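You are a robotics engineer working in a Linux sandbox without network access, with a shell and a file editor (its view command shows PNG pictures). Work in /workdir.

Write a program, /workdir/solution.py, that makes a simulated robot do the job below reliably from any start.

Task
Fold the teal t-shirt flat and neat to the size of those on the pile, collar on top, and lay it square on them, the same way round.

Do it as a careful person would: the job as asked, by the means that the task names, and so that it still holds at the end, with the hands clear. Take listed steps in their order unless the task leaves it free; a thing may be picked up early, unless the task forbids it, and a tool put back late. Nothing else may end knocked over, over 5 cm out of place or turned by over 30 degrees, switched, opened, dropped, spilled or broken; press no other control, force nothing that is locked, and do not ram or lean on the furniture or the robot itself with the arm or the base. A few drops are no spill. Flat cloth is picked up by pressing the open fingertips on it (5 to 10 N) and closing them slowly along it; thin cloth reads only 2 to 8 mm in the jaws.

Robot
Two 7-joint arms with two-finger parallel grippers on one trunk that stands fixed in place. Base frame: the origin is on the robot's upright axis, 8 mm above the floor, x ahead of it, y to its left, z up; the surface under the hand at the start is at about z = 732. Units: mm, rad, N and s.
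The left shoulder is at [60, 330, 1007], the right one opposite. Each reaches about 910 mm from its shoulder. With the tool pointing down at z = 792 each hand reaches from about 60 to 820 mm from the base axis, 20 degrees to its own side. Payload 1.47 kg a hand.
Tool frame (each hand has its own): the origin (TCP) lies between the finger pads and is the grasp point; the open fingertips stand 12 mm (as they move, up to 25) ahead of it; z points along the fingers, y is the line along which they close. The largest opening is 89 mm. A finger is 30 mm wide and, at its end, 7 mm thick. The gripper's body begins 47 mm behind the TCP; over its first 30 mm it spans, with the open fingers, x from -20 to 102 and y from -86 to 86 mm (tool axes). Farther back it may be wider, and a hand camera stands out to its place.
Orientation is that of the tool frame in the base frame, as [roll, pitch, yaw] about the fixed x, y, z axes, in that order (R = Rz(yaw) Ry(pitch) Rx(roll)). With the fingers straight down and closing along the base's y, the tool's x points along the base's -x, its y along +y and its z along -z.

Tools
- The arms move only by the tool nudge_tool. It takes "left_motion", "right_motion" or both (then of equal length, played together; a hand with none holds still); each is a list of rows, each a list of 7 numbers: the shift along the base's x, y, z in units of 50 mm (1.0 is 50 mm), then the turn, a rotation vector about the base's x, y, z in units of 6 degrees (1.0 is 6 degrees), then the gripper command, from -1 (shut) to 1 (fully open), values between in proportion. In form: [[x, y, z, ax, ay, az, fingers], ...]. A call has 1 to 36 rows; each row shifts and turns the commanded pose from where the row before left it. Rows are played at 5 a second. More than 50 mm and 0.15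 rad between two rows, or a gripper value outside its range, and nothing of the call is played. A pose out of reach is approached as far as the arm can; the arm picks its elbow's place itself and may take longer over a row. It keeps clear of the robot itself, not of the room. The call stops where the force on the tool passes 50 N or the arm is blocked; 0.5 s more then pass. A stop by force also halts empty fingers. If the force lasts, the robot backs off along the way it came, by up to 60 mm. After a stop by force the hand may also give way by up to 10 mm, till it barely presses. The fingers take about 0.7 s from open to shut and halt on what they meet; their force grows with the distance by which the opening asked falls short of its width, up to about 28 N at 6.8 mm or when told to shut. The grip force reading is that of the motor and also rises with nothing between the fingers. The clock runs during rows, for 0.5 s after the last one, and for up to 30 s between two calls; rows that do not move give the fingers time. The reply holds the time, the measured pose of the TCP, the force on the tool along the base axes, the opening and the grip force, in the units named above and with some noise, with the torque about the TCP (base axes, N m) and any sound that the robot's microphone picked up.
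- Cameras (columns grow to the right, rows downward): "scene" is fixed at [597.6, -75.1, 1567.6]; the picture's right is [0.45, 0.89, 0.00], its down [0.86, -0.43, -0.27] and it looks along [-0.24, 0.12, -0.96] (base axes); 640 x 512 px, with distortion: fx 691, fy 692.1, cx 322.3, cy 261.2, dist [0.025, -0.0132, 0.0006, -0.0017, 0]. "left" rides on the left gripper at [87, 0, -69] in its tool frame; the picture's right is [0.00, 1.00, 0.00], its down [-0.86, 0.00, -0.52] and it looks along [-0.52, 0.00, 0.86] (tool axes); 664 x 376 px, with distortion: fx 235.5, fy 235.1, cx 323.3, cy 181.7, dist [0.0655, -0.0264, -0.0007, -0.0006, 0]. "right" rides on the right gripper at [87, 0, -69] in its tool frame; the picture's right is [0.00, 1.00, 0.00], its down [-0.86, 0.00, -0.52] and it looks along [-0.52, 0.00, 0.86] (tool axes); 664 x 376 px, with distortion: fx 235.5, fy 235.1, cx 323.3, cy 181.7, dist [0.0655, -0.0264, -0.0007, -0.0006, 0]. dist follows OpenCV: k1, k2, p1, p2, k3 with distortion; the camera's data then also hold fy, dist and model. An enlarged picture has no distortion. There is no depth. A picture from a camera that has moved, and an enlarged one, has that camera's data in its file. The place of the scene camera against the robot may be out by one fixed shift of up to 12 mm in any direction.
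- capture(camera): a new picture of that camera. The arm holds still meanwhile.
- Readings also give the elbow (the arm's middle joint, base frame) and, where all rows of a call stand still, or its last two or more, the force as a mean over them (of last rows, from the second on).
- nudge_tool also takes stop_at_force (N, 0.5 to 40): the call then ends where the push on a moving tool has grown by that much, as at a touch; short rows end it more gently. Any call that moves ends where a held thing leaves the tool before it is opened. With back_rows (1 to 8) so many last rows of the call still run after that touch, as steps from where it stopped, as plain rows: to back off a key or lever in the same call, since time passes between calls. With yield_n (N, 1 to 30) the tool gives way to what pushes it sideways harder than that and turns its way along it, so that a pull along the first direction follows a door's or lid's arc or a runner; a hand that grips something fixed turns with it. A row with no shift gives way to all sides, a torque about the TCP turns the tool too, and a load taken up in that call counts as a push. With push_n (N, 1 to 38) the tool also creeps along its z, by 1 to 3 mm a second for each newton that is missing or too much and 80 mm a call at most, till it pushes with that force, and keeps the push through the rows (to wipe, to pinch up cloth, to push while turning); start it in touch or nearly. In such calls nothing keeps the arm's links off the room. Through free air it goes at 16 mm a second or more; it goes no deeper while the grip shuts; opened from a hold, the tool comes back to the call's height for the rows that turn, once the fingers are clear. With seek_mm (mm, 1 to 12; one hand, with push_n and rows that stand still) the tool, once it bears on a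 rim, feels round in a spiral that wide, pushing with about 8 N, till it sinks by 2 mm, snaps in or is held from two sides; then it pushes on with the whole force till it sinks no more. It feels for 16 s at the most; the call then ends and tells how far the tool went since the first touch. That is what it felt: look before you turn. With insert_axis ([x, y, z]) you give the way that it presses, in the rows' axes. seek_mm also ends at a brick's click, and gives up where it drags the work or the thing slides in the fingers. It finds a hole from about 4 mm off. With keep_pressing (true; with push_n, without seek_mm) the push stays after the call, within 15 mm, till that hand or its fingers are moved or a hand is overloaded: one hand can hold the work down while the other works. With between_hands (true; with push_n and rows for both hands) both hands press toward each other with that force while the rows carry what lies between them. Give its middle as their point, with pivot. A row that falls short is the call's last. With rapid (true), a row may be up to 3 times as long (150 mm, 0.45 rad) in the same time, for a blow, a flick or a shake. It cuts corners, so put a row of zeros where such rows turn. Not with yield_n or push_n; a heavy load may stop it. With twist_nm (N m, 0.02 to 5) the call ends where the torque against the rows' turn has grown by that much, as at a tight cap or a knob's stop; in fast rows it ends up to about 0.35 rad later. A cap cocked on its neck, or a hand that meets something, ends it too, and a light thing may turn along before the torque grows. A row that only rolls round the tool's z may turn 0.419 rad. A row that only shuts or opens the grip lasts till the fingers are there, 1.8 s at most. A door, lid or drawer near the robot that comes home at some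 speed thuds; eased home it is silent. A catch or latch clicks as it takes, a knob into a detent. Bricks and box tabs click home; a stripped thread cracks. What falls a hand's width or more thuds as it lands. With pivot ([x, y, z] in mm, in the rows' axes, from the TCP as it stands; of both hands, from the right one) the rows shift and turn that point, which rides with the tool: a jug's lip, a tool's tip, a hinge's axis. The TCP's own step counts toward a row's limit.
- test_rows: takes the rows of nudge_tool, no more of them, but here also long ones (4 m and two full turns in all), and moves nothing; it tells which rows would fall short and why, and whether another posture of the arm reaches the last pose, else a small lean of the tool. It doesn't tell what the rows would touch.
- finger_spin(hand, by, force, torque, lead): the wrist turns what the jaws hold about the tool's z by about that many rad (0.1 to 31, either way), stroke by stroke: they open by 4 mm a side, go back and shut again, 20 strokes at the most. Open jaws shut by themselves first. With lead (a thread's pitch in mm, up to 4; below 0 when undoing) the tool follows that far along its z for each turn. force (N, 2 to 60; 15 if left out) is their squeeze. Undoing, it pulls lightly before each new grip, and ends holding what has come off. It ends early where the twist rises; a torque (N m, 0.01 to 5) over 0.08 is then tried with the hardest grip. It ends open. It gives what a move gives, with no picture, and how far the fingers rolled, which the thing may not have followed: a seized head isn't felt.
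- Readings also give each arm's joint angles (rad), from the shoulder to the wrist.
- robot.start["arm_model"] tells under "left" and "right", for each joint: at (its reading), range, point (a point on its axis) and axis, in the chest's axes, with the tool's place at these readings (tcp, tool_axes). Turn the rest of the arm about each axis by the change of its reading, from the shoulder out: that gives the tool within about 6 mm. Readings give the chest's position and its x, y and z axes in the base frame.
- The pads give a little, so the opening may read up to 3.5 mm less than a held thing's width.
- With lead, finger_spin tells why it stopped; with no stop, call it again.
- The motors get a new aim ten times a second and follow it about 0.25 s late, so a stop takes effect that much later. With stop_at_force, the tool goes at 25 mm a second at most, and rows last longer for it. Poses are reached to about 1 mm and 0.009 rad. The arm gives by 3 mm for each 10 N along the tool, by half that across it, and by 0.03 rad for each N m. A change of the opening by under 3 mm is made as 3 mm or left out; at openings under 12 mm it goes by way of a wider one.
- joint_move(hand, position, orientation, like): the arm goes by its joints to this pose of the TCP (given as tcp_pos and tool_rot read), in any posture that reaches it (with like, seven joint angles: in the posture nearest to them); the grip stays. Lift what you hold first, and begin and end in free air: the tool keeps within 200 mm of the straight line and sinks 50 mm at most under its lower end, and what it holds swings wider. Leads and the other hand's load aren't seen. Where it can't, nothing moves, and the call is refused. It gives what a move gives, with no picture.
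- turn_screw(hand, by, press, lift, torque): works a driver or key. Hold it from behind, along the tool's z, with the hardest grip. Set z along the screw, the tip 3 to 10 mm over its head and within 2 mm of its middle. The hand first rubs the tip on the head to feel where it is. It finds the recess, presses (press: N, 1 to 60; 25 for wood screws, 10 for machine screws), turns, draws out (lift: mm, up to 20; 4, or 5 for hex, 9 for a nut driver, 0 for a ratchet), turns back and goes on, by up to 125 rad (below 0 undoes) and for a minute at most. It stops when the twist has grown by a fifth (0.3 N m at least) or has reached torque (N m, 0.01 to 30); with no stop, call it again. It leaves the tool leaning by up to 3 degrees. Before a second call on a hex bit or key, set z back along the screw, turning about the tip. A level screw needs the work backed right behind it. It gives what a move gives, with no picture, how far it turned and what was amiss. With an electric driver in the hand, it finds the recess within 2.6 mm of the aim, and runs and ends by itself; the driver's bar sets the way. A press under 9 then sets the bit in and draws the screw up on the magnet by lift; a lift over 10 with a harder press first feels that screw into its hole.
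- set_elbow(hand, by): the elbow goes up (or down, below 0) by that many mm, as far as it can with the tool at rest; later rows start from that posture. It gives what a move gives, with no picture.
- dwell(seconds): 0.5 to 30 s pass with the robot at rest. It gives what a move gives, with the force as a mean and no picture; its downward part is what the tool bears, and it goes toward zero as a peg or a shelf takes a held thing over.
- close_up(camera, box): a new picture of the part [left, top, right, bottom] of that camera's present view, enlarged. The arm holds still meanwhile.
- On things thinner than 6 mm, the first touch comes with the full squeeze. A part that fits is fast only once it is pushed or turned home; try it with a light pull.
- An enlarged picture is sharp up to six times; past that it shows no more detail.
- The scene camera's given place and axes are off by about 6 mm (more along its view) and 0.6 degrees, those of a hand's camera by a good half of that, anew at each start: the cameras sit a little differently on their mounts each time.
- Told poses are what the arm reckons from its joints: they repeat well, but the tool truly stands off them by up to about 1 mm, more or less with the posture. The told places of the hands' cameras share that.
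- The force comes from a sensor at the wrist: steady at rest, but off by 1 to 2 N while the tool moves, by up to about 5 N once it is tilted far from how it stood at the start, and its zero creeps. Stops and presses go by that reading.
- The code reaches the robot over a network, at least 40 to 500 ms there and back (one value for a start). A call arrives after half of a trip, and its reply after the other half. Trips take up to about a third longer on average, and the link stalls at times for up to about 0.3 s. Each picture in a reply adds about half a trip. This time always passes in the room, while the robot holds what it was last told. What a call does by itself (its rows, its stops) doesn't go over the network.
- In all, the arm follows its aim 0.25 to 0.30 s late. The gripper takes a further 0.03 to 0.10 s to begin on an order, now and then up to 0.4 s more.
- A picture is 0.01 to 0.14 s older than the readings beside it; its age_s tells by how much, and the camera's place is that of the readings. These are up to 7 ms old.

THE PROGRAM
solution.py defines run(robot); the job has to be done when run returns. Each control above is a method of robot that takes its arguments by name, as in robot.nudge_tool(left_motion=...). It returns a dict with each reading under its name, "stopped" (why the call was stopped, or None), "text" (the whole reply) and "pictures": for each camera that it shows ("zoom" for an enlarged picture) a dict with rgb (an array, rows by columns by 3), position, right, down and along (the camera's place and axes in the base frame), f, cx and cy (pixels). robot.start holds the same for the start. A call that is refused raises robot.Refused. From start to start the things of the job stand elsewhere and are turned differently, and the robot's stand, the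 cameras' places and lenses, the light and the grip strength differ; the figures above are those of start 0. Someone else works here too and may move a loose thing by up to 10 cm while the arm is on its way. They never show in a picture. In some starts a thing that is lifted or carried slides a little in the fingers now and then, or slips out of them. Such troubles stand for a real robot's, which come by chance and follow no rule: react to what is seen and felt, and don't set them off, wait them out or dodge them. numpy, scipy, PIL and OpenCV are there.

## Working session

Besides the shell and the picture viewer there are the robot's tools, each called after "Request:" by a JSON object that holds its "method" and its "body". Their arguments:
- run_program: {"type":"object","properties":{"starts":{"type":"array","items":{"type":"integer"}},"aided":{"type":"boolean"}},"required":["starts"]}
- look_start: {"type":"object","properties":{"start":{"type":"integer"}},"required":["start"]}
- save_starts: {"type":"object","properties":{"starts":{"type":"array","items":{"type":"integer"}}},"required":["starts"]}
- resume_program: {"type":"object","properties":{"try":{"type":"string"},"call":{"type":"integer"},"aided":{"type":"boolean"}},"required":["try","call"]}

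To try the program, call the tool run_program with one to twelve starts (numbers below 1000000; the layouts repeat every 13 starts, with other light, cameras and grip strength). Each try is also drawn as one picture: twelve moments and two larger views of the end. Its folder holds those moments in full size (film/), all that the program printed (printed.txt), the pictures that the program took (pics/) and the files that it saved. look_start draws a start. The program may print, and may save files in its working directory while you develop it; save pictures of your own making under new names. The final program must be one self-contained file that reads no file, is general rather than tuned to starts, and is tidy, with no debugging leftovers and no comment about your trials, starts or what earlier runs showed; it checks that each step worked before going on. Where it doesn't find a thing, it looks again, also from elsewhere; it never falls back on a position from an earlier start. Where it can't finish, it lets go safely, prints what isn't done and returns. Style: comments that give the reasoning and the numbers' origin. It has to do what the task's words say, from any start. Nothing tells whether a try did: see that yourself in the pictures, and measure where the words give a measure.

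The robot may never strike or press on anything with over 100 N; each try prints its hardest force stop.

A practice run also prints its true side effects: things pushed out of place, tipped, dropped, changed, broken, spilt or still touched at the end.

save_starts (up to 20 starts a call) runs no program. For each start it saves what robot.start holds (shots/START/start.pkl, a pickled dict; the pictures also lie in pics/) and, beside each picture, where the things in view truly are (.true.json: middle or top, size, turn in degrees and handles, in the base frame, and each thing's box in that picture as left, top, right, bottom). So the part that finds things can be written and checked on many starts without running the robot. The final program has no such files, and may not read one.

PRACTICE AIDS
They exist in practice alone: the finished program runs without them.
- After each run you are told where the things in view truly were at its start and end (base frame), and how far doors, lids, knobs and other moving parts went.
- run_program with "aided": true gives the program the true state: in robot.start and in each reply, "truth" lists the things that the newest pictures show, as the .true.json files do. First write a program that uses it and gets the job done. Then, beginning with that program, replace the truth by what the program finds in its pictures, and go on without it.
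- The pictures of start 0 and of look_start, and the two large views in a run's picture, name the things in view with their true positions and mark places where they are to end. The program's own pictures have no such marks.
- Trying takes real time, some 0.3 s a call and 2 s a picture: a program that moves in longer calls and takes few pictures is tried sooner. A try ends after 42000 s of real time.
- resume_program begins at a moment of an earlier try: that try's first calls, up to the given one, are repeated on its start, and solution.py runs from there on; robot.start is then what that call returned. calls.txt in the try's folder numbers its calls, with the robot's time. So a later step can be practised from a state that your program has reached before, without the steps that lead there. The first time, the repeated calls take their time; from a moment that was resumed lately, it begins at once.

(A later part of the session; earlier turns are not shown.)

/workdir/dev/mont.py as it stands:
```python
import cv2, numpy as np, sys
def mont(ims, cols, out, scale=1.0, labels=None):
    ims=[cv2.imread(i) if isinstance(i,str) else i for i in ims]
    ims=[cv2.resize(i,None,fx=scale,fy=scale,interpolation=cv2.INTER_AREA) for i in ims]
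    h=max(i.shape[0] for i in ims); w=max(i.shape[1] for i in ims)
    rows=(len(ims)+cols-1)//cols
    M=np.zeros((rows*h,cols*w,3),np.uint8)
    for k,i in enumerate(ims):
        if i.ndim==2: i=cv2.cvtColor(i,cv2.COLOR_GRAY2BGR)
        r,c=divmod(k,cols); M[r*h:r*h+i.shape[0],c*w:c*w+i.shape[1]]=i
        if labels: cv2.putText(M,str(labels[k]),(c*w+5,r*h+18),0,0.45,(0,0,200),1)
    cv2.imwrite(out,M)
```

```bash
cd /workdir; python3 dev/sheet.py 015 'heap|tips|hem|shoulders' 0.8 0,1,3,4,6,7; cp view/o.png view/a.png; python3 dev/sheet.py 015 'heap|tips|hem|shoulders' 0.8 8,9,10,11,12,5; cp view/o.png view/b.png; for s in 0 1 3 4 5 6 7 8 9 10 11 12; do echo == $s; grep -E "flat\?|by_|etback|span |grips|\] lay|stopped" runs/015_start$s/log.txt | cut -c1-150; done
```

```text
== 0
[   15  13.2 c7]    ! stopped in row 3 (left hand): the force on the tool changed by as much as was asked
[   39  28.5 c18]    ! stopped in row 17 (right hand): the force on the tool changed by as much as was asked
[   48  32.4 c23] flat? 22.74 9.58 inf
[   48  32.4 c23] by_tips
[   49  32.4 c24] grips [('left', 0.34, -97, 0), ('right', 0.38, -66, 0)]
[   50  32.4 c25] lay [742, 120] 80.0 [-0.98  0.17] 229.41
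[  177  40.1 c27]    ! stopped in row 5 (right hand): the force on the tool changed by as much as was asked
[  786  54.2 c30]    ! stopped in row 7 (left hand): the force on the tool changed by as much as was asked
[  786  54.2 c30] span 272.4
[  976  61.1 c34] flat? 16.96 8.15 78.53
[  976  61.1 c34] by_tips
[  980  61.1 c38] grips [('left', 0.16, -55, 0), ('right', 1.29, -27, 18)]
[  981  61.1 c39] lay [742, 120] 80.0 [-0.98  0.17] 397.06
[ 1024  69.8 c41]    ! stopped in row 5 (left hand): the force on the tool changed by as much as was asked
[ 1696  93.5 c44]    ! stopped in row 12 (left hand): the force on the tool changed by as much as was asked
[ 1696  93.5 c44] span 497.03
[ 1812 101.1 c48] flat? 19.27 9.75 74.41
[ 1812 101.1 c48] by_tips
[ 1813 101.1 c49] grips [('right', 0.36, 30, 0), ('left', 0.85, 64, 18)]
[ 1813 101.1 c50] lay [742, 120] 80.0 [-0.98  0.17] 389.59
[ 1835 107.9 c52]    ! stopped in row 5 (right hand): the force on the tool changed by as much as was asked
[ 2147 121.6 c55]    ! stopped in row 8 (left hand): the force on the tool changed by as much as was asked
[ 2147 121.6 c55] span 438.76
[ 2248 128.9 c59] flat? 17.85 8.52 174.73
[ 2248 128.9 c59] by_tips
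[ 2249 128.9 c60] grips [('right', 0.41, 115, 0), ('left', 0.85, 63, 17)]
[ 2249 128.9 c61] lay [742, 120] 80.0 [-0.98  0.17] 352.25
[ 2292 136.7 c63]    ! stopped in row 5 (right hand): the force on the tool changed by as much as was asked
[ 2688 151.8 c67]    ! stopped in row 8 (left hand): the force on the tool changed by as much as was asked
[ 2688 151.8 c67] span 398.07
[ 2769 158.8 c71] flat? 20.73 8.88 74.05
[ 2769 158.8 c71] by_tips
[ 2769 158.8 c72] grips [('left', 0.29, -62, 0), ('right', 0.71, -6, 12)]
[ 2770 158.8 c73] lay [742, 120] 80.0 [-0.98  0.17] 357.73
[ 2796 166.3 c75]    ! stopped in row 5 (right hand): the force on the tool changed by as much as was asked
[ 2938 176.2 c78]    ! stopped in row 7 (left hand): the force on the tool changed by as much as was asked
[ 2938 176.2 c78] span 390.29
[ 3006 182.9 c82] flat? 20.55 9.78 174.03
[ 3006 182.9 c82] by_tips
[ 3006 182.9 c83] grips [('left', 0.23, 20, 0), ('right', 0.73, -34, 12)]
[ 3007 182.9 c84] lay [742, 120] 80.0 [-0.98  0.17] 337.58
[ 3035 190.5 c86]    ! stopped in row 5 (left hand): the force on the tool changed by as much as was asked
[ 3228 205.2 c90]    ! stopped in row 6 (left hand): the force on the tool changed by as much as was asked
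[ 3228 205.2 c90] span 361.79
== 1
[   18  13.4 c7]    ! stopped in row 11 (left hand): the force on the tool changed by as much as was asked
[   35  25.9 c18]    ! stopped in row 17 (right hand): the force on the tool changed by as much as was asked
[   43  29.4 c23] flat? 22.7 8.96 inf
[   43  29.4 c23] by_tips
[   43  29.4 c24] grips [('left', 0.27, -37, 0), ('right', 0.46, -16, 0)]
[   44  29.4 c25] lay [721, 111] 90.0 [-1.  0.] 231.59
[  142  35.1 c27]    ! stopped in row 5 (right hand): the force on the tool changed by as much as was asked
[  742  49.1 c30]    ! stopped in row 9 (right hand): the force on the tool changed by as much as was asked
[  742  49.1 c30] span 288.17
[  917  56.0 c34] flat? 18.02 4.18 71.96
[  917  56.0 c34] by_tips
[  917  56.0 c35] grips [('left', 0.13, -48, 0), ('right', 0.74, -30, 12)]
[  918  56.0 c36] lay [721, 111] 90.0 [-1.  0.] 388.13
[ 1440  77.1 c41]    ! stopped in row 12 (left hand): the force on the tool changed by as much as was asked
[ 1440  77.1 c41] span 484.72
[ 1571  83.7 c45] flat? 19.04 11.43 139.49
[ 1571  83.7 c45] by_tips
[ 1571  83.7 c46] grips [('left', 0.21, -55, 0), ('right', 0.61, -19, 6)]
[ 1572  83.7 c47] lay [721, 111] 90.0 [-1.  0.] 413.44
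[ 2115 108.4 c52]    ! stopped in row 8 (right hand): the force on the tool changed by as much as was asked
[ 2115 108.4 c52] span 465.54
[ 2215 114.8 c56] flat? 16.43 12.8 10.38
[ 2215 114.8 c56] by_hem
[ 2215 114.8 c57] grips [('left', 0.22, -87, 0), ('right', 0.28, 92, 0)]
[ 2215 114.8 c57] setback there is no place in reach to lay the shirt
[ 2220 119.1 c62] flat? 16.71 12.95 8.45
[ 2220 119.1 c62] by_hem
[ 2220 119.1 c63] grips [('left', 0.25, 92, 0), ('right', 0.28, 92, 0)]
[ 2220 119.1 c64] lay [781, 11] 70.0 [-0.94  0.34] 262.32
[ 2340 130.1 c67]    ! stopped in row 6 (right hand): the force on the tool changed by as much as was asked
[ 2340 130.1 c67] span 289.09
[ 2428 136.4 c71] flat? 4.05 4.28 27.19
[ 2428 136.4 c71] by_shoulders
[ 2428 136.4 c72] grips [('left', 0.21, 49, 0), ('right', 0.27, 90, 0)]
[ 2428 136.4 c73] lay [761, 71] 90.0 [-1.  0.] 232.14
[ 2568 145.8 c76] span 270.14
== 3
[   14  13.9 c7]    ! stopped in row 11 (left hand): the force on the tool changed by as much as was asked
[   35  29.0 c18]    ! stopped in row 17 (right hand): the force on the tool changed by as much as was asked
[   45  32.0 c23] flat? 22.76 8.76 inf
[   45  32.0 c23] by_tips
[   46  32.0 c24] grips [('left', 0.14, -66, 0), ('right', 0.22, -27, 0)]
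[   47  32.0 c25] lay [616, 24] 70.0 [-0.94  0.34] 228.77
[  150  38.8 c27]    ! stopped in row 5 (left hand): the force on the tool changed by as much as was asked
[  738  52.2 c30]    ! stopped in row 7 (right hand): the force on the tool changed by as much as was asked
[  738  52.2 c30] span 270.59
[  916  59.6 c34] flat? 18.26 5.1 56.96
[  916  59.6 c34] by_hem
[  917  59.6 c35] grips [('left', 0.2, -12, 0), ('right', 0.33, -12, 0)]
[  917  59.6 c36] lay [636, -76] 70.0 [-0.94  0.34] 267.1
[ 1199  71.5 c39]    ! stopped in row 7 (right hand): the force on the tool changed by as much as was asked
[ 1199  71.5 c39] span 301.23
[ 1368  79.6 c43] flat? 12.08 13.74 28.55
[ 1368  79.6 c43] by_tips
[ 1368  79.6 c44] grips [('right', 0.16, -25, 0), ('left', 0.48, 18, 0)]
[ 1369  79.6 c45] lay [616, 24] 70.0 [-0.94  0.34] 460.13
[ 1402  85.8 c47]    ! stopped in row 5 (right hand): the force on the tool changed by as much as was asked
[ 1429  87.1 c48]    ! stopped in row 1 (left hand): the force on the tool changed by as much as was asked
[ 1812 100.9 c51] span 508.0
[ 2014 107.7 c55] flat? 16.58 8.83 144.25
[ 2014 107.7 c55] by_tips
[ 2015 107.7 c56] grips [('left', 0.16, -55, 0), ('right', 0.3, 88, 0)]
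[ 2015 107.7 c57] lay [616, 24] 70.0 [-0.94  0.34] 436.37
[ 2057 114.4 c59]    ! stopped in row 5 (left hand): the force on the tool changed by as much as was asked
[ 2289 123.6 c62]    ! stopped in row 7 (left hand): the force on the tool changed by as much as was asked
[ 2289 123.6 c62] span 472.53
[ 2380 129.7 c66] flat? 10.76 8.16 19.52
[ 2380 129.7 c66] by_hem
[ 2380 129.7 c67] grips [('left', 0.19, 72, 0), ('right', 0.19, 72, 0)]
[ 2381 129.7 c68] lay [636, -76] 70.0 [-0.94  0.34] 253.94
[ 2535 141.0 c71]    ! stopped in row 6 (left hand): the force on the tool changed by as much as was asked
[ 2535 141.0 c71] span 274.43
[ 2642 148.7 c75] flat? 4.01 6.73 12.89
[ 2642 148.7 c75] by_shoulders
[ 2642 148.7 c76] grips [('left', 0.17, 39, 0), ('right', 0.1, 85, 0)]
[ 2642 148.7 c77] lay [456, -196] 180.0 [0. 1.] 262.12
[ 2763 160.9 c80]    ! stopped in row 6 (right hand): the force on the tool changed by as much as was asked
[ 2763 160.9 c80] span 283.07
== 4
[   20  15.9 c7]    ! stopped in row 10 (left hand): the force on the tool changed by as much as was asked
[   44  36.4 c18]    ! stopped in row 18 (right hand): the force on the tool changed by as much as was asked
[   53  40.8 c23] flat? 22.53 8.77 inf
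[   53  40.8 c23] by_tips
[   54  40.8 c24] grips [('left', 0.23, -50, 0), ('right', 0.63, -29, 6)]
[   55  40.8 c25] lay [736, 84] 90.0 [-1.  0.] 229.01
[  767  64.1 c30]    ! stopped in row 9 (right hand): the force on the tool changed by as much as was asked
[  767  64.1 c30] span 287.56
[ 1019  74.0 c35] flat? 11.76 8.38 33.91
[ 1019  74.0 c35] by_hem
[ 1020  74.0 c36] grips [('left', 0.17, -75, 0), ('right', 0.31, -75, 0)]
[ 1020  74.0 c37] lay [796, 64] 70.0 [-0.94  0.34] 247.06
[ 1222  87.4 c40]    ! stopped in row 6 (left hand): the force on the tool changed by as much as was asked
[ 1222  87.4 c40] span 267.5
[ 1403  99.6 c45] flat? 3.57 4.36 14.23
[ 1403  99.6 c45] by_shoulders
[ 1404  99.6 c46] grips [('left', 0.2, 52, 0), ('right', 0.33, 88, 0)]
[ 1405  99.6 c47] lay [796, 104] 90.0 [-1.  0.] 199.09
[ 1594 112.8 c50] span 237.09
[ 1748 124.3 c55] flat? 11.2 5.99 46.54
[ 1748 124.3 c55] by_hem
[ 1749 124.3 c56] grips [('left', 0.23, 88, 0), ('right', 0.26, 88, 0)]
[ 1750 124.3 c57] lay [796, 64] 70.0 [-0.94  0.34] 254.08
[ 1895 138.4 c60]    ! stopped in row 7 (left hand): the force on the tool changed by as much as was asked
[ 1895 138.4 c60] span 290.19
[ 2034 149.2 c65] flat? 2.9 1.84 18.14
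[ 2034 149.2 c65] by_shoulders
[ 2034 149.2 c66] grips [('left', 0.2, 51, 0), ('right', 0.32, 87, 0)]
[ 2035 149.2 c67] lay [796, 104] 90.0 [-1.  0.] 199.09
[ 2178 162.1 c70]    ! stopped in row 5 (left hand): the force on the tool changed by as much as was asked
[ 2178 162.1 c70] span 228.74
[ 2291 183.9 c78] flat? 14.0 5.83 99.81
[ 2291 183.9 c78] by_tips
[ 2292 183.9 c79] grips [('right', 0.23, 61, 0), ('left', 0.77, -13, 18)]
[ 2292 183.9 c80] lay [736, 84] 90.0 [-1.  0.] 407.64
[ 2339 192.6 c82]    ! stopped in row 5 (right hand): the force on the tool changed by as much as was asked
[ 2652 207.6 c85]    ! stopped in row 10 (left hand): the force on the tool changed by as much as was asked
[ 2652 207.6 c85] span 471.23
== 5
[   16  13.4 c7]    ! stopped in row 11 (left hand): the force on the tool changed by as much as was asked
[   37  25.7 c18]    ! stopped in row 17 (right hand): the force on the tool changed by as much as was asked
[   46  29.5 c23] flat? 22.71 9.0 inf
[   46  29.5 c23] by_tips
[   46  29.5 c23] setback the hands cannot get to the cloth there
[   53  32.5 c28] flat? 22.79 8.86 inf
[   53  32.5 c28] by_tips
[   53  32.5 c28] setback the hands cannot get to the cloth there
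[   58  34.8 c33] flat? 22.81 8.93 inf
[   58  34.8 c33] by_tips
[   58  34.8 c33] setback the hands cannot get to the cloth there
[   64  37.1 c38] flat? 22.81 9.0 inf
[   64  37.1 c38] by_tips
[   64  37.1 c38] setback the hands cannot get to the cloth there
[   70  39.3 c43] flat? 22.82 8.9 inf
[   70  39.3 c43] by_tips
[   70  39.3 c43] setback the hands cannot get to the cloth there
[   75  41.6 c48] flat? 22.82 9.08 inf
[   75  41.6 c48] by_tips
[   75  41.6 c48] setback the hands cannot get to the cloth there
== 6
[   16  14.0 c7]    ! stopped in row 15 (left hand): the force on the tool changed by as much as was asked
[   39  26.6 c18]    ! stopped in row 19 (right hand): the force on the tool changed by as much as was asked
[   48  30.0 c23] flat? 23.53 10.38 inf
[   48  30.0 c23] by_tips
[   48  30.0 c24] grips [('left', 0.21, -61, 0), ('right', 0.39, -29, 0)]
[   49  30.0 c25] lay [630, 172] 80.0 [-0.98  0.17] 227.13
[  138  34.5 c27]    ! stopped in row 5 (left hand): the force on the tool changed by as much as was asked
[  809  49.4 c31]    ! stopped in row 8 (right hand): the force on the tool changed by as much as was asked
[  809  49.4 c31] span 275.32
[ 1065  60.3 c36] flat? 10.47 7.71 16.26
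[ 1065  60.3 c36] by_hem
[ 1065  60.3 c37] grips [('left', 0.13, 97, 0), ('right', 0.24, 97, 0)]
[ 1065  60.3 c38] lay [670, 52] 70.0 [-0.94  0.34] 252.5
[ 1239  69.9 c41]    ! stopped in row 7 (right hand): the force on the tool changed by as much as was asked
[ 1239  69.9 c41] span 287.92
[ 1446  80.6 c46] flat? 9.93 5.62 49.93
[ 1446  80.6 c46] by_shoulders
[ 1446  80.6 c47] grips [('left', 0.16, 50, 0), ('right', 0.24, 95, 0)]
[ 1447  80.6 c48] lay [670, 152] 80.0 [-0.98  0.17] 265.15
[ 1655  91.0 c51] span 303.15
[ 1797 101.5 c56] flat? 9.89 8.25 12.18
[ 1797 101.5 c56] by_hem
[ 1797 101.5 c57] grips [('left', 0.14, 75, 0), ('right', 0.23, 75, 0)]
[ 1797 101.5 c58] lay [670, 52] 70.0 [-0.94  0.34] 265.48
[ 1920 111.3 c61]    ! stopped in row 6 (right hand): the force on the tool changed by as much as was asked
[ 1920 111.3 c61] span 288.25
[ 2088 131.0 c69] flat? 2.78 1.96 8.78
[ 2088 131.0 c69] by_shoulders
[ 2089 131.0 c70] grips [('left', 0.13, 49, 0), ('right', 0.2, 94, 0)]
[ 2089 131.0 c71] lay [670, 152] 80.0 [-0.98  0.17] 262.11
[ 2212 139.8 c74] span 300.11
[ 2318 150.7 c79] flat? 4.57 3.68 19.92
[ 2318 150.7 c80] grips [('right', 0.4, 168, 0), ('left', 0.37, -11, 0)]
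[ 2455 169.5 c90] grips [('right', 1.55, 19, 30), ('left', 0.34, -11, 0)]
[ 2637 181.9 c97] grips [('right', 0.91, 78, 24), ('left', 0.51, 78, 0)]
[ 2778 203.6 c117] grips [('right', 0.63, 79, 0)]
[ 2815 208.5 c119]    ! stopped in row 5 (right hand): the force on the tool changed by as much as was asked
== 7
[   16  14.8 c7]    ! stopped in row 11 (left hand): the force on the tool changed by as much as was asked
[   41  31.2 c18]    ! stopped in row 18 (right hand): the force on the tool changed by as much as was asked
[   50  34.4 c23] flat? 23.26 9.94 inf
[   50  34.4 c23] by_tips
[   51  34.4 c24] grips [('left', 0.29, -73, 0), ('right', 0.34, -49, 0)]
[   52  34.4 c25] lay [696, 58] 90.0 [-1.  0.] 226.61
[  154  41.5 c27]    ! stopped in row 5 (right hand): the force on the tool changed by as much as was asked
[  770  55.8 c30]    ! stopped in row 8 (right hand): the force on the tool changed by as much as was asked
[  770  55.8 c30] span 273.9
[  960  62.8 c34] flat? 18.28 4.77 50.34
[  960  62.8 c34] by_hem
[  960  62.8 c35] grips [('left', 0.17, -73, 0), ('right', 0.26, -73, 0)]
[  961  62.8 c35] setback there is no place in reach to lay the shirt
[  967  68.7 c40] flat? 18.34 4.78 50.21
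[  967  68.7 c40] by_hem
[  968  68.7 c41] grips [('left', 0.17, -72, 0), ('right', 0.26, -72, 0)]
[  968  68.7 c41] setback there is no place in reach to lay the shirt
[  973  73.7 c46] flat? 18.38 4.8 50.14
[  973  73.7 c46] by_hem
[  974  73.7 c47] grips [('left', 0.17, -73, 0), ('right', 0.26, -73, 0)]
[  974  73.7 c47] setback there is no place in reach to lay the shirt
[  979  77.9 c52] flat? 18.49 4.85 51.82
[  979  77.9 c52] by_hem
[  979  77.9 c53] grips [('left', 0.17, -73, 0), ('right', 0.26, -73, 0)]
[  979  77.9 c53] setback there is no place in reach to lay the shirt
[  984  82.1 c58] flat? 18.36 4.86 50.93
[  984  82.1 c58] by_hem
[  985  82.1 c59] grips [('left', 0.17, -73, 0), ('right', 0.26, -73, 0)]
[  985  82.1 c59] setback there is no place in reach to lay the shirt
== 8
[   17  14.8 c7]    ! stopped in row 8 (left hand): the force on the tool changed by as much as was asked
[   36  32.1 c18]    ! stopped in row 17 (right hand): the force on the tool changed by as much as was asked
[   44  36.3 c23] flat? 22.86 8.43 inf
[   44  36.3 c23] by_tips
[   45  36.3 c24] grips [('left', 0.41, -80, 0), ('right', 0.53, -57, 0)]
[   46  36.3 c25] lay [823, 126] 90.0 [-1.  0.] 232.82
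[  122  43.5 c27]    ! stopped in row 5 (right hand): the force on the tool changed by as much as was asked
[  729  58.4 c30]    ! stopped in row 9 (left hand): the force on the tool changed by as much as was asked
[  729  58.4 c30] span 290.68
[  902  65.0 c34] flat? 14.89 9.25 51.08
[  902  65.0 c34] by_hem
[  903  65.0 c35] grips [('left', 0.24, -77, 0), ('right', 0.42, -77, 0)]
[  904  65.0 c36] lay [883, 66] 80.0 [-0.98  0.17] 222.41
[ 1099  77.4 c39]    ! stopped in row 6 (left hand): the force on the tool changed by as much as was asked
[ 1099  77.4 c39] span 252.73
[ 1263  85.6 c43] flat? 12.45 5.49 37.52
[ 1263  85.6 c43] by_shoulders
[ 1264  85.6 c44] grips [('left', 0.31, 63, 0), ('right', 0.47, 104, 0)]
[ 1264  85.6 c45] lay [823, 166] 90.0 [-1.  0.] 239.67
[ 1492  99.0 c48] span 277.67
[ 1636 106.4 c52] flat? 16.51 12.93 53.33
[ 1636 106.4 c52] by_hem
[ 1637 106.4 c53] grips [('right', 0.9, 0, 36), ('left', 1.38, -14, 35)]
[ 1641 106.4 c54] setback there is no place in reach to lay the shirt
[ 1647 113.3 c59] flat? 16.7 12.84 57.1
[ 1647 113.3 c59] by_hem
[ 1648 113.3 c60] grips [('right', 0.73, 1, 24), ('left', 1.65, -29, 36)]
[ 1648 113.3 c61] lay [883, 66] 80.0 [-0.98  0.17] 220.07
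[ 1855 127.7 c64]    ! stopped in row 7 (left hand): the force on the tool changed by as much as was asked
[ 1855 127.7 c64] span 274.77
[ 2028 137.3 c69] flat? 17.45 10.97 41.19
[ 2028 137.3 c69] by_tips
[ 2028 137.3 c70] grips [('right', 0.41, 6, 0), ('left', 1.78, 10, 48)]
[ 2030 137.3 c71] lay [823, 126] 90.0 [-1.  0.] 421.5
[ 2056 146.2 c73]    ! stopped in row 5 (right hand): the force on the tool changed by as much as was asked
[ 2466 165.9 c76]    ! stopped in row 9 (left hand): the force on the tool changed by as much as was asked
[ 2466 165.9 c76] span 499.05
== 9
[   17  13.1 c7]    ! stopped in row 7 (left hand): the force on the tool changed by as much as was asked
[   36  26.9 c18]    ! stopped in row 18 (right hand): the force on the tool changed by as much as was asked
[   45  30.8 c23] flat? 23.59 10.24 inf
[   45  30.8 c23] by_tips
[   45  30.8 c24] grips [('left', 0.25, -38, 0), ('right', 0.53, -66, 0)]
[   46  30.8 c25] lay [668, 18] 90.0 [-1.  0.] 229.75
[  154  37.5 c27]    ! stopped in row 5 (left hand): the force on the tool changed by as much as was asked
[  220  39.1 c28]    ! stopped in row 1 (right hand): the force on the tool changed by as much as was asked
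[  822  52.5 c31]    ! stopped in row 9 (left hand): the force on the tool changed by as much as was asked
[  822  52.5 c31] span 290.04
[  992  60.1 c35] flat? 12.89 9.06 43.64
[  992  60.1 c35] by_hem
[  993  60.1 c36] grips [('left', 0.15, -75, 0), ('right', 0.23, -75, 0)]
[  994  60.1 c37] lay [748, -2] 90.0 [-1.  0.] 236.42
[ 1187  70.6 c40]    ! stopped in row 6 (left hand): the force on the tool changed by as much as was asked
[ 1187  70.6 c40] span 261.73
[ 1311  77.5 c44] flat? 3.55 3.62 13.64
[ 1311  77.5 c44] by_shoulders
[ 1312  77.5 c45] grips [('left', 0.21, -109, 0), ('right', 0.21, 115, 0)]
[ 1312  77.5 c46] lay [708, 18] 90.0 [-1.  0.] 263.94
[ 1482  87.9 c49] span 301.94
[ 1594  95.5 c53] flat? 4.79 3.59 22.09
[ 1595  95.5 c54] grips [('left', 0.35, 0, 0), ('right', 0.64, 0, 6)]
[ 1750 107.6 c61] grips [('right', 0.36, 0, 0), ('left', 0.43, 0, 0)]
[ 1912 127.7 c71] grips [('right', 0.86, -89, -18), ('left', 0.98, -74, 12)]
[ 2172 152.5 c91] grips [('right', 0.72, 89, 0)]
[ 2229 158.1 c93]    ! stopped in row 5 (right hand): the force on the tool changed by as much as was asked
== 10
[   16  12.9 c7]    ! stopped in row 9 (left hand): the force on the tool changed by as much as was asked
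[   37  30.4 c18]    ! stopped in row 19 (right hand): the force on the tool changed by as much as was asked
[   45  34.2 c23] flat? 22.85 9.02 inf
[   45  34.2 c23] by_tips
[   46  34.2 c24] grips [('left', 0.62, -75, 6), ('right', 0.44, -52, 0)]
[   46  34.2 c25] lay [761, -137] 90.0 [-1.  0.] 229.86
[  146  39.9 c27]    ! stopped in row 5 (right hand): the force on the tool changed by as much as was asked
[  872  58.4 c30]    ! stopped in row 8 (right hand): the force on the tool changed by as much as was asked
[  872  58.4 c30] span 275.26
[ 1132  67.0 c34] flat? 14.98 6.12 73.26
[ 1132  67.0 c34] by_tips
[ 1132  67.0 c35] grips [('left', 0.28, -34, 0), ('right', 0.6, -26, 6)]
[ 1133  67.0 c36] lay [761, -137] 90.0 [-1.  0.] 389.25
[ 1177  72.9 c38]    ! stopped in row 5 (left hand): the force on the tool changed by as much as was asked
[ 1759  91.0 c41]    ! stopped in row 11 (right hand): the force on the tool changed by as much as was asked
[ 1759  91.0 c41] span 471.9
[ 1922 100.0 c45] flat? 18.64 8.12 147.62
[ 1922 100.0 c45] by_tips
[ 1923 100.0 c46] grips [('right', 0.23, 31, 0), ('left', 1.17, 45, 35)]
[ 1923 100.0 c47] lay [761, -137] 90.0 [-1.  0.] 383.36
[ 1952 105.1 c49]    ! stopped in row 5 (right hand): the force on the tool changed by as much as was asked
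[ 2224 118.1 c52]    ! stopped in row 7 (left hand): the force on the tool changed by as much as was asked
[ 2224 118.1 c52] span 415.12
[ 2337 128.8 c57] flat? 17.24 8.36 148.83
[ 2337 128.8 c57] by_tips
[ 2337 128.8 c58] grips [('right', 0.19, 20, 0), ('left', 0.94, -67, 24)]
[ 2338 128.8 c59] lay [761, -137] 90.0 [-1.  0.] 404.61
[ 2797 154.1 c64]    ! stopped in row 11 (right hand): the force on the tool changed by as much as was asked
[ 2797 154.1 c64] span 485.51
[ 2871 162.8 c68] flat? 17.58 6.56 157.18
[ 2871 162.8 c68] by_tips
[ 2872 162.8 c69] grips [('right', 0.3, 21, 0), ('left', 1.83, 17, 24)]
[ 2872 162.8 c70] lay [761, -137] 90.0 [-1.  0.] 331.82
[ 3037 182.6 c75]    ! stopped in row 11 (left hand): the force on the tool changed by as much as was asked
[ 3037 182.6 c75] span 410.72
[ 3094 193.0 c80] flat? 19.84 5.07 212.68
[ 3094 193.0 c80] by_tips
[ 3094 193.0 c81] grips [('right', 0.26, -39, 0), ('left', 0.84, -79, 18)]
[ 3094 193.0 c82] lay [761, -137] 90.0 [-1.  0.] 363.32
[ 3116 198.5 c84]    ! stopped in row 5 (right hand): the force on the tool changed by as much as was asked
[ 3373 216.8 c87]    ! stopped in row 11 (right hand): the force on the tool changed by as much as was asked
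[ 3373 216.8 c87] span 454.06
== 11
[   19  15.2 c7]    ! stopped in row 9 (left hand): the force on the tool changed by as much as was asked
[   39  31.2 c18]    ! stopped in row 19 (right hand): the force on the tool changed by as much as was asked
[   47  34.8 c23] flat? 23.45 10.04 inf
[   47  34.8 c23] by_tips
[   48  34.8 c24] grips [('left', 0.16, -48, 0), ('right', 0.53, -22, 0)]
[   49  34.8 c25] lay [695, -93] 100.0 [-0.98 -0.17] 232.31
[  968  62.0 c30]    ! stopped in row 8 (left hand): the force on the tool changed by as much as was asked
[  968  62.0 c30] span 283.81
[ 1231  70.8 c34] flat? 15.06 6.75 51.54
[ 1231  70.8 c34] by_hem
[ 1231  70.8 c34] setback the hands cannot get to the cloth there
[ 1238  75.6 c39] flat? 14.99 6.87 52.17
[ 1238  75.6 c39] by_hem
[ 1238  75.6 c39] setback the hands cannot get to the cloth there
[ 1243  79.7 c44] flat? 14.97 6.91 51.71
[ 1243  79.7 c44] by_hem
[ 1243  79.7 c44] setback the hands cannot get to the cloth there
[ 1248  83.7 c49] flat? 14.99 6.86 51.27
[ 1248  83.7 c49] by_hem
[ 1248  83.7 c49] setback the hands cannot get to the cloth there
[ 1254  87.7 c54] flat? 15.0 7.0 51.34
[ 1254  87.7 c54] by_hem
[ 1254  87.7 c54] setback the hands cannot get to the cloth there
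== 12
[   17  13.8 c7]    ! stopped in row 5 (left hand): the force on the tool changed by as much as was asked
[   41  28.4 c18]    ! stopped in row 18 (right hand): the force on the tool changed by as much as was asked
[   52  32.5 c23] flat? 23.6 9.91 inf
[   52  32.5 c23] by_tips
[   52  32.5 c24] grips [('left', 0.35, 79, 0), ('right', 0.39, 109, 0)]
[   53  32.5 c25] lay [726, 35] 90.0 [-1.  0.] 231.5
[  160  40.0 c27]    ! stopped in row 5 (right hand): the force on the tool changed by as much as was asked
[  746  54.7 c30]    ! stopped in row 9 (right hand): the force on the tool changed by as much as was asked
[  746  54.7 c30] span 292.12
[ 1006  65.9 c35] flat? 11.15 8.27 30.45
[ 1006  65.9 c35] by_hem
[ 1007  65.9 c36] grips [('left', 0.17, -77, 0), ('right', 0.27, -77, 0)]
[ 1007  65.9 c37] lay [806, 35] 90.0 [-1.  0.] 235.01
[ 1208  77.9 c40]    ! stopped in row 7 (right hand): the force on the tool changed by as much as was asked
[ 1208  77.9 c40] span 270.43
[ 1393  88.0 c45] flat? 3.54 4.82 18.76
[ 1393  88.0 c45] by_shoulders
[ 1393  88.0 c46] grips [('left', 0.23, -108, 0), ('right', 0.28, 116, 0)]
[ 1394  88.0 c47] lay [766, 35] 90.0 [-1.  0.] 262.12
[ 1556  98.7 c50] span 300.12
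[ 1710 110.1 c55] flat? 6.81 4.15 29.17
[ 1710 110.1 c55] by_shoulders
[ 1711 110.1 c56] grips [('right', 0.91, 66, 24), ('left', 0.72, -68, 12)]
[ 1711 110.1 c57] lay [766, 35] 90.0 [-1.  0.] 262.18
[ 1841 121.8 c60]    ! stopped in row 5 (left hand): the force on the tool changed by as much as was asked
[ 1841 121.8 c60] span 296.86
[ 1967 132.0 c65] flat? 10.49 3.62 51.22
[ 1967 132.0 c65] by_hem
[ 1967 132.0 c66] grips [('left', 0.24, 89, 0), ('right', 0.2, 89, 0)]
[ 1968 132.0 c67] lay [806, 35] 90.0 [-1.  0.] 260.03
[ 2120 144.0 c70]    ! stopped in row 7 (right hand): the force on the tool changed by as much as was asked
[ 2120 144.0 c70] span 291.35
[ 2256 154.2 c75] flat? 6.26 5.56 39.7
[ 2256 154.2 c75] by_shoulders
[ 2257 154.2 c76] grips [('left', 0.27, -107, 0), ('right', 0.3, 117, 0)]
[ 2257 154.2 c77] lay [766, 35] 90.0 [-1.  0.] 264.57
[ 2383 165.6 c80] span 302.57
```

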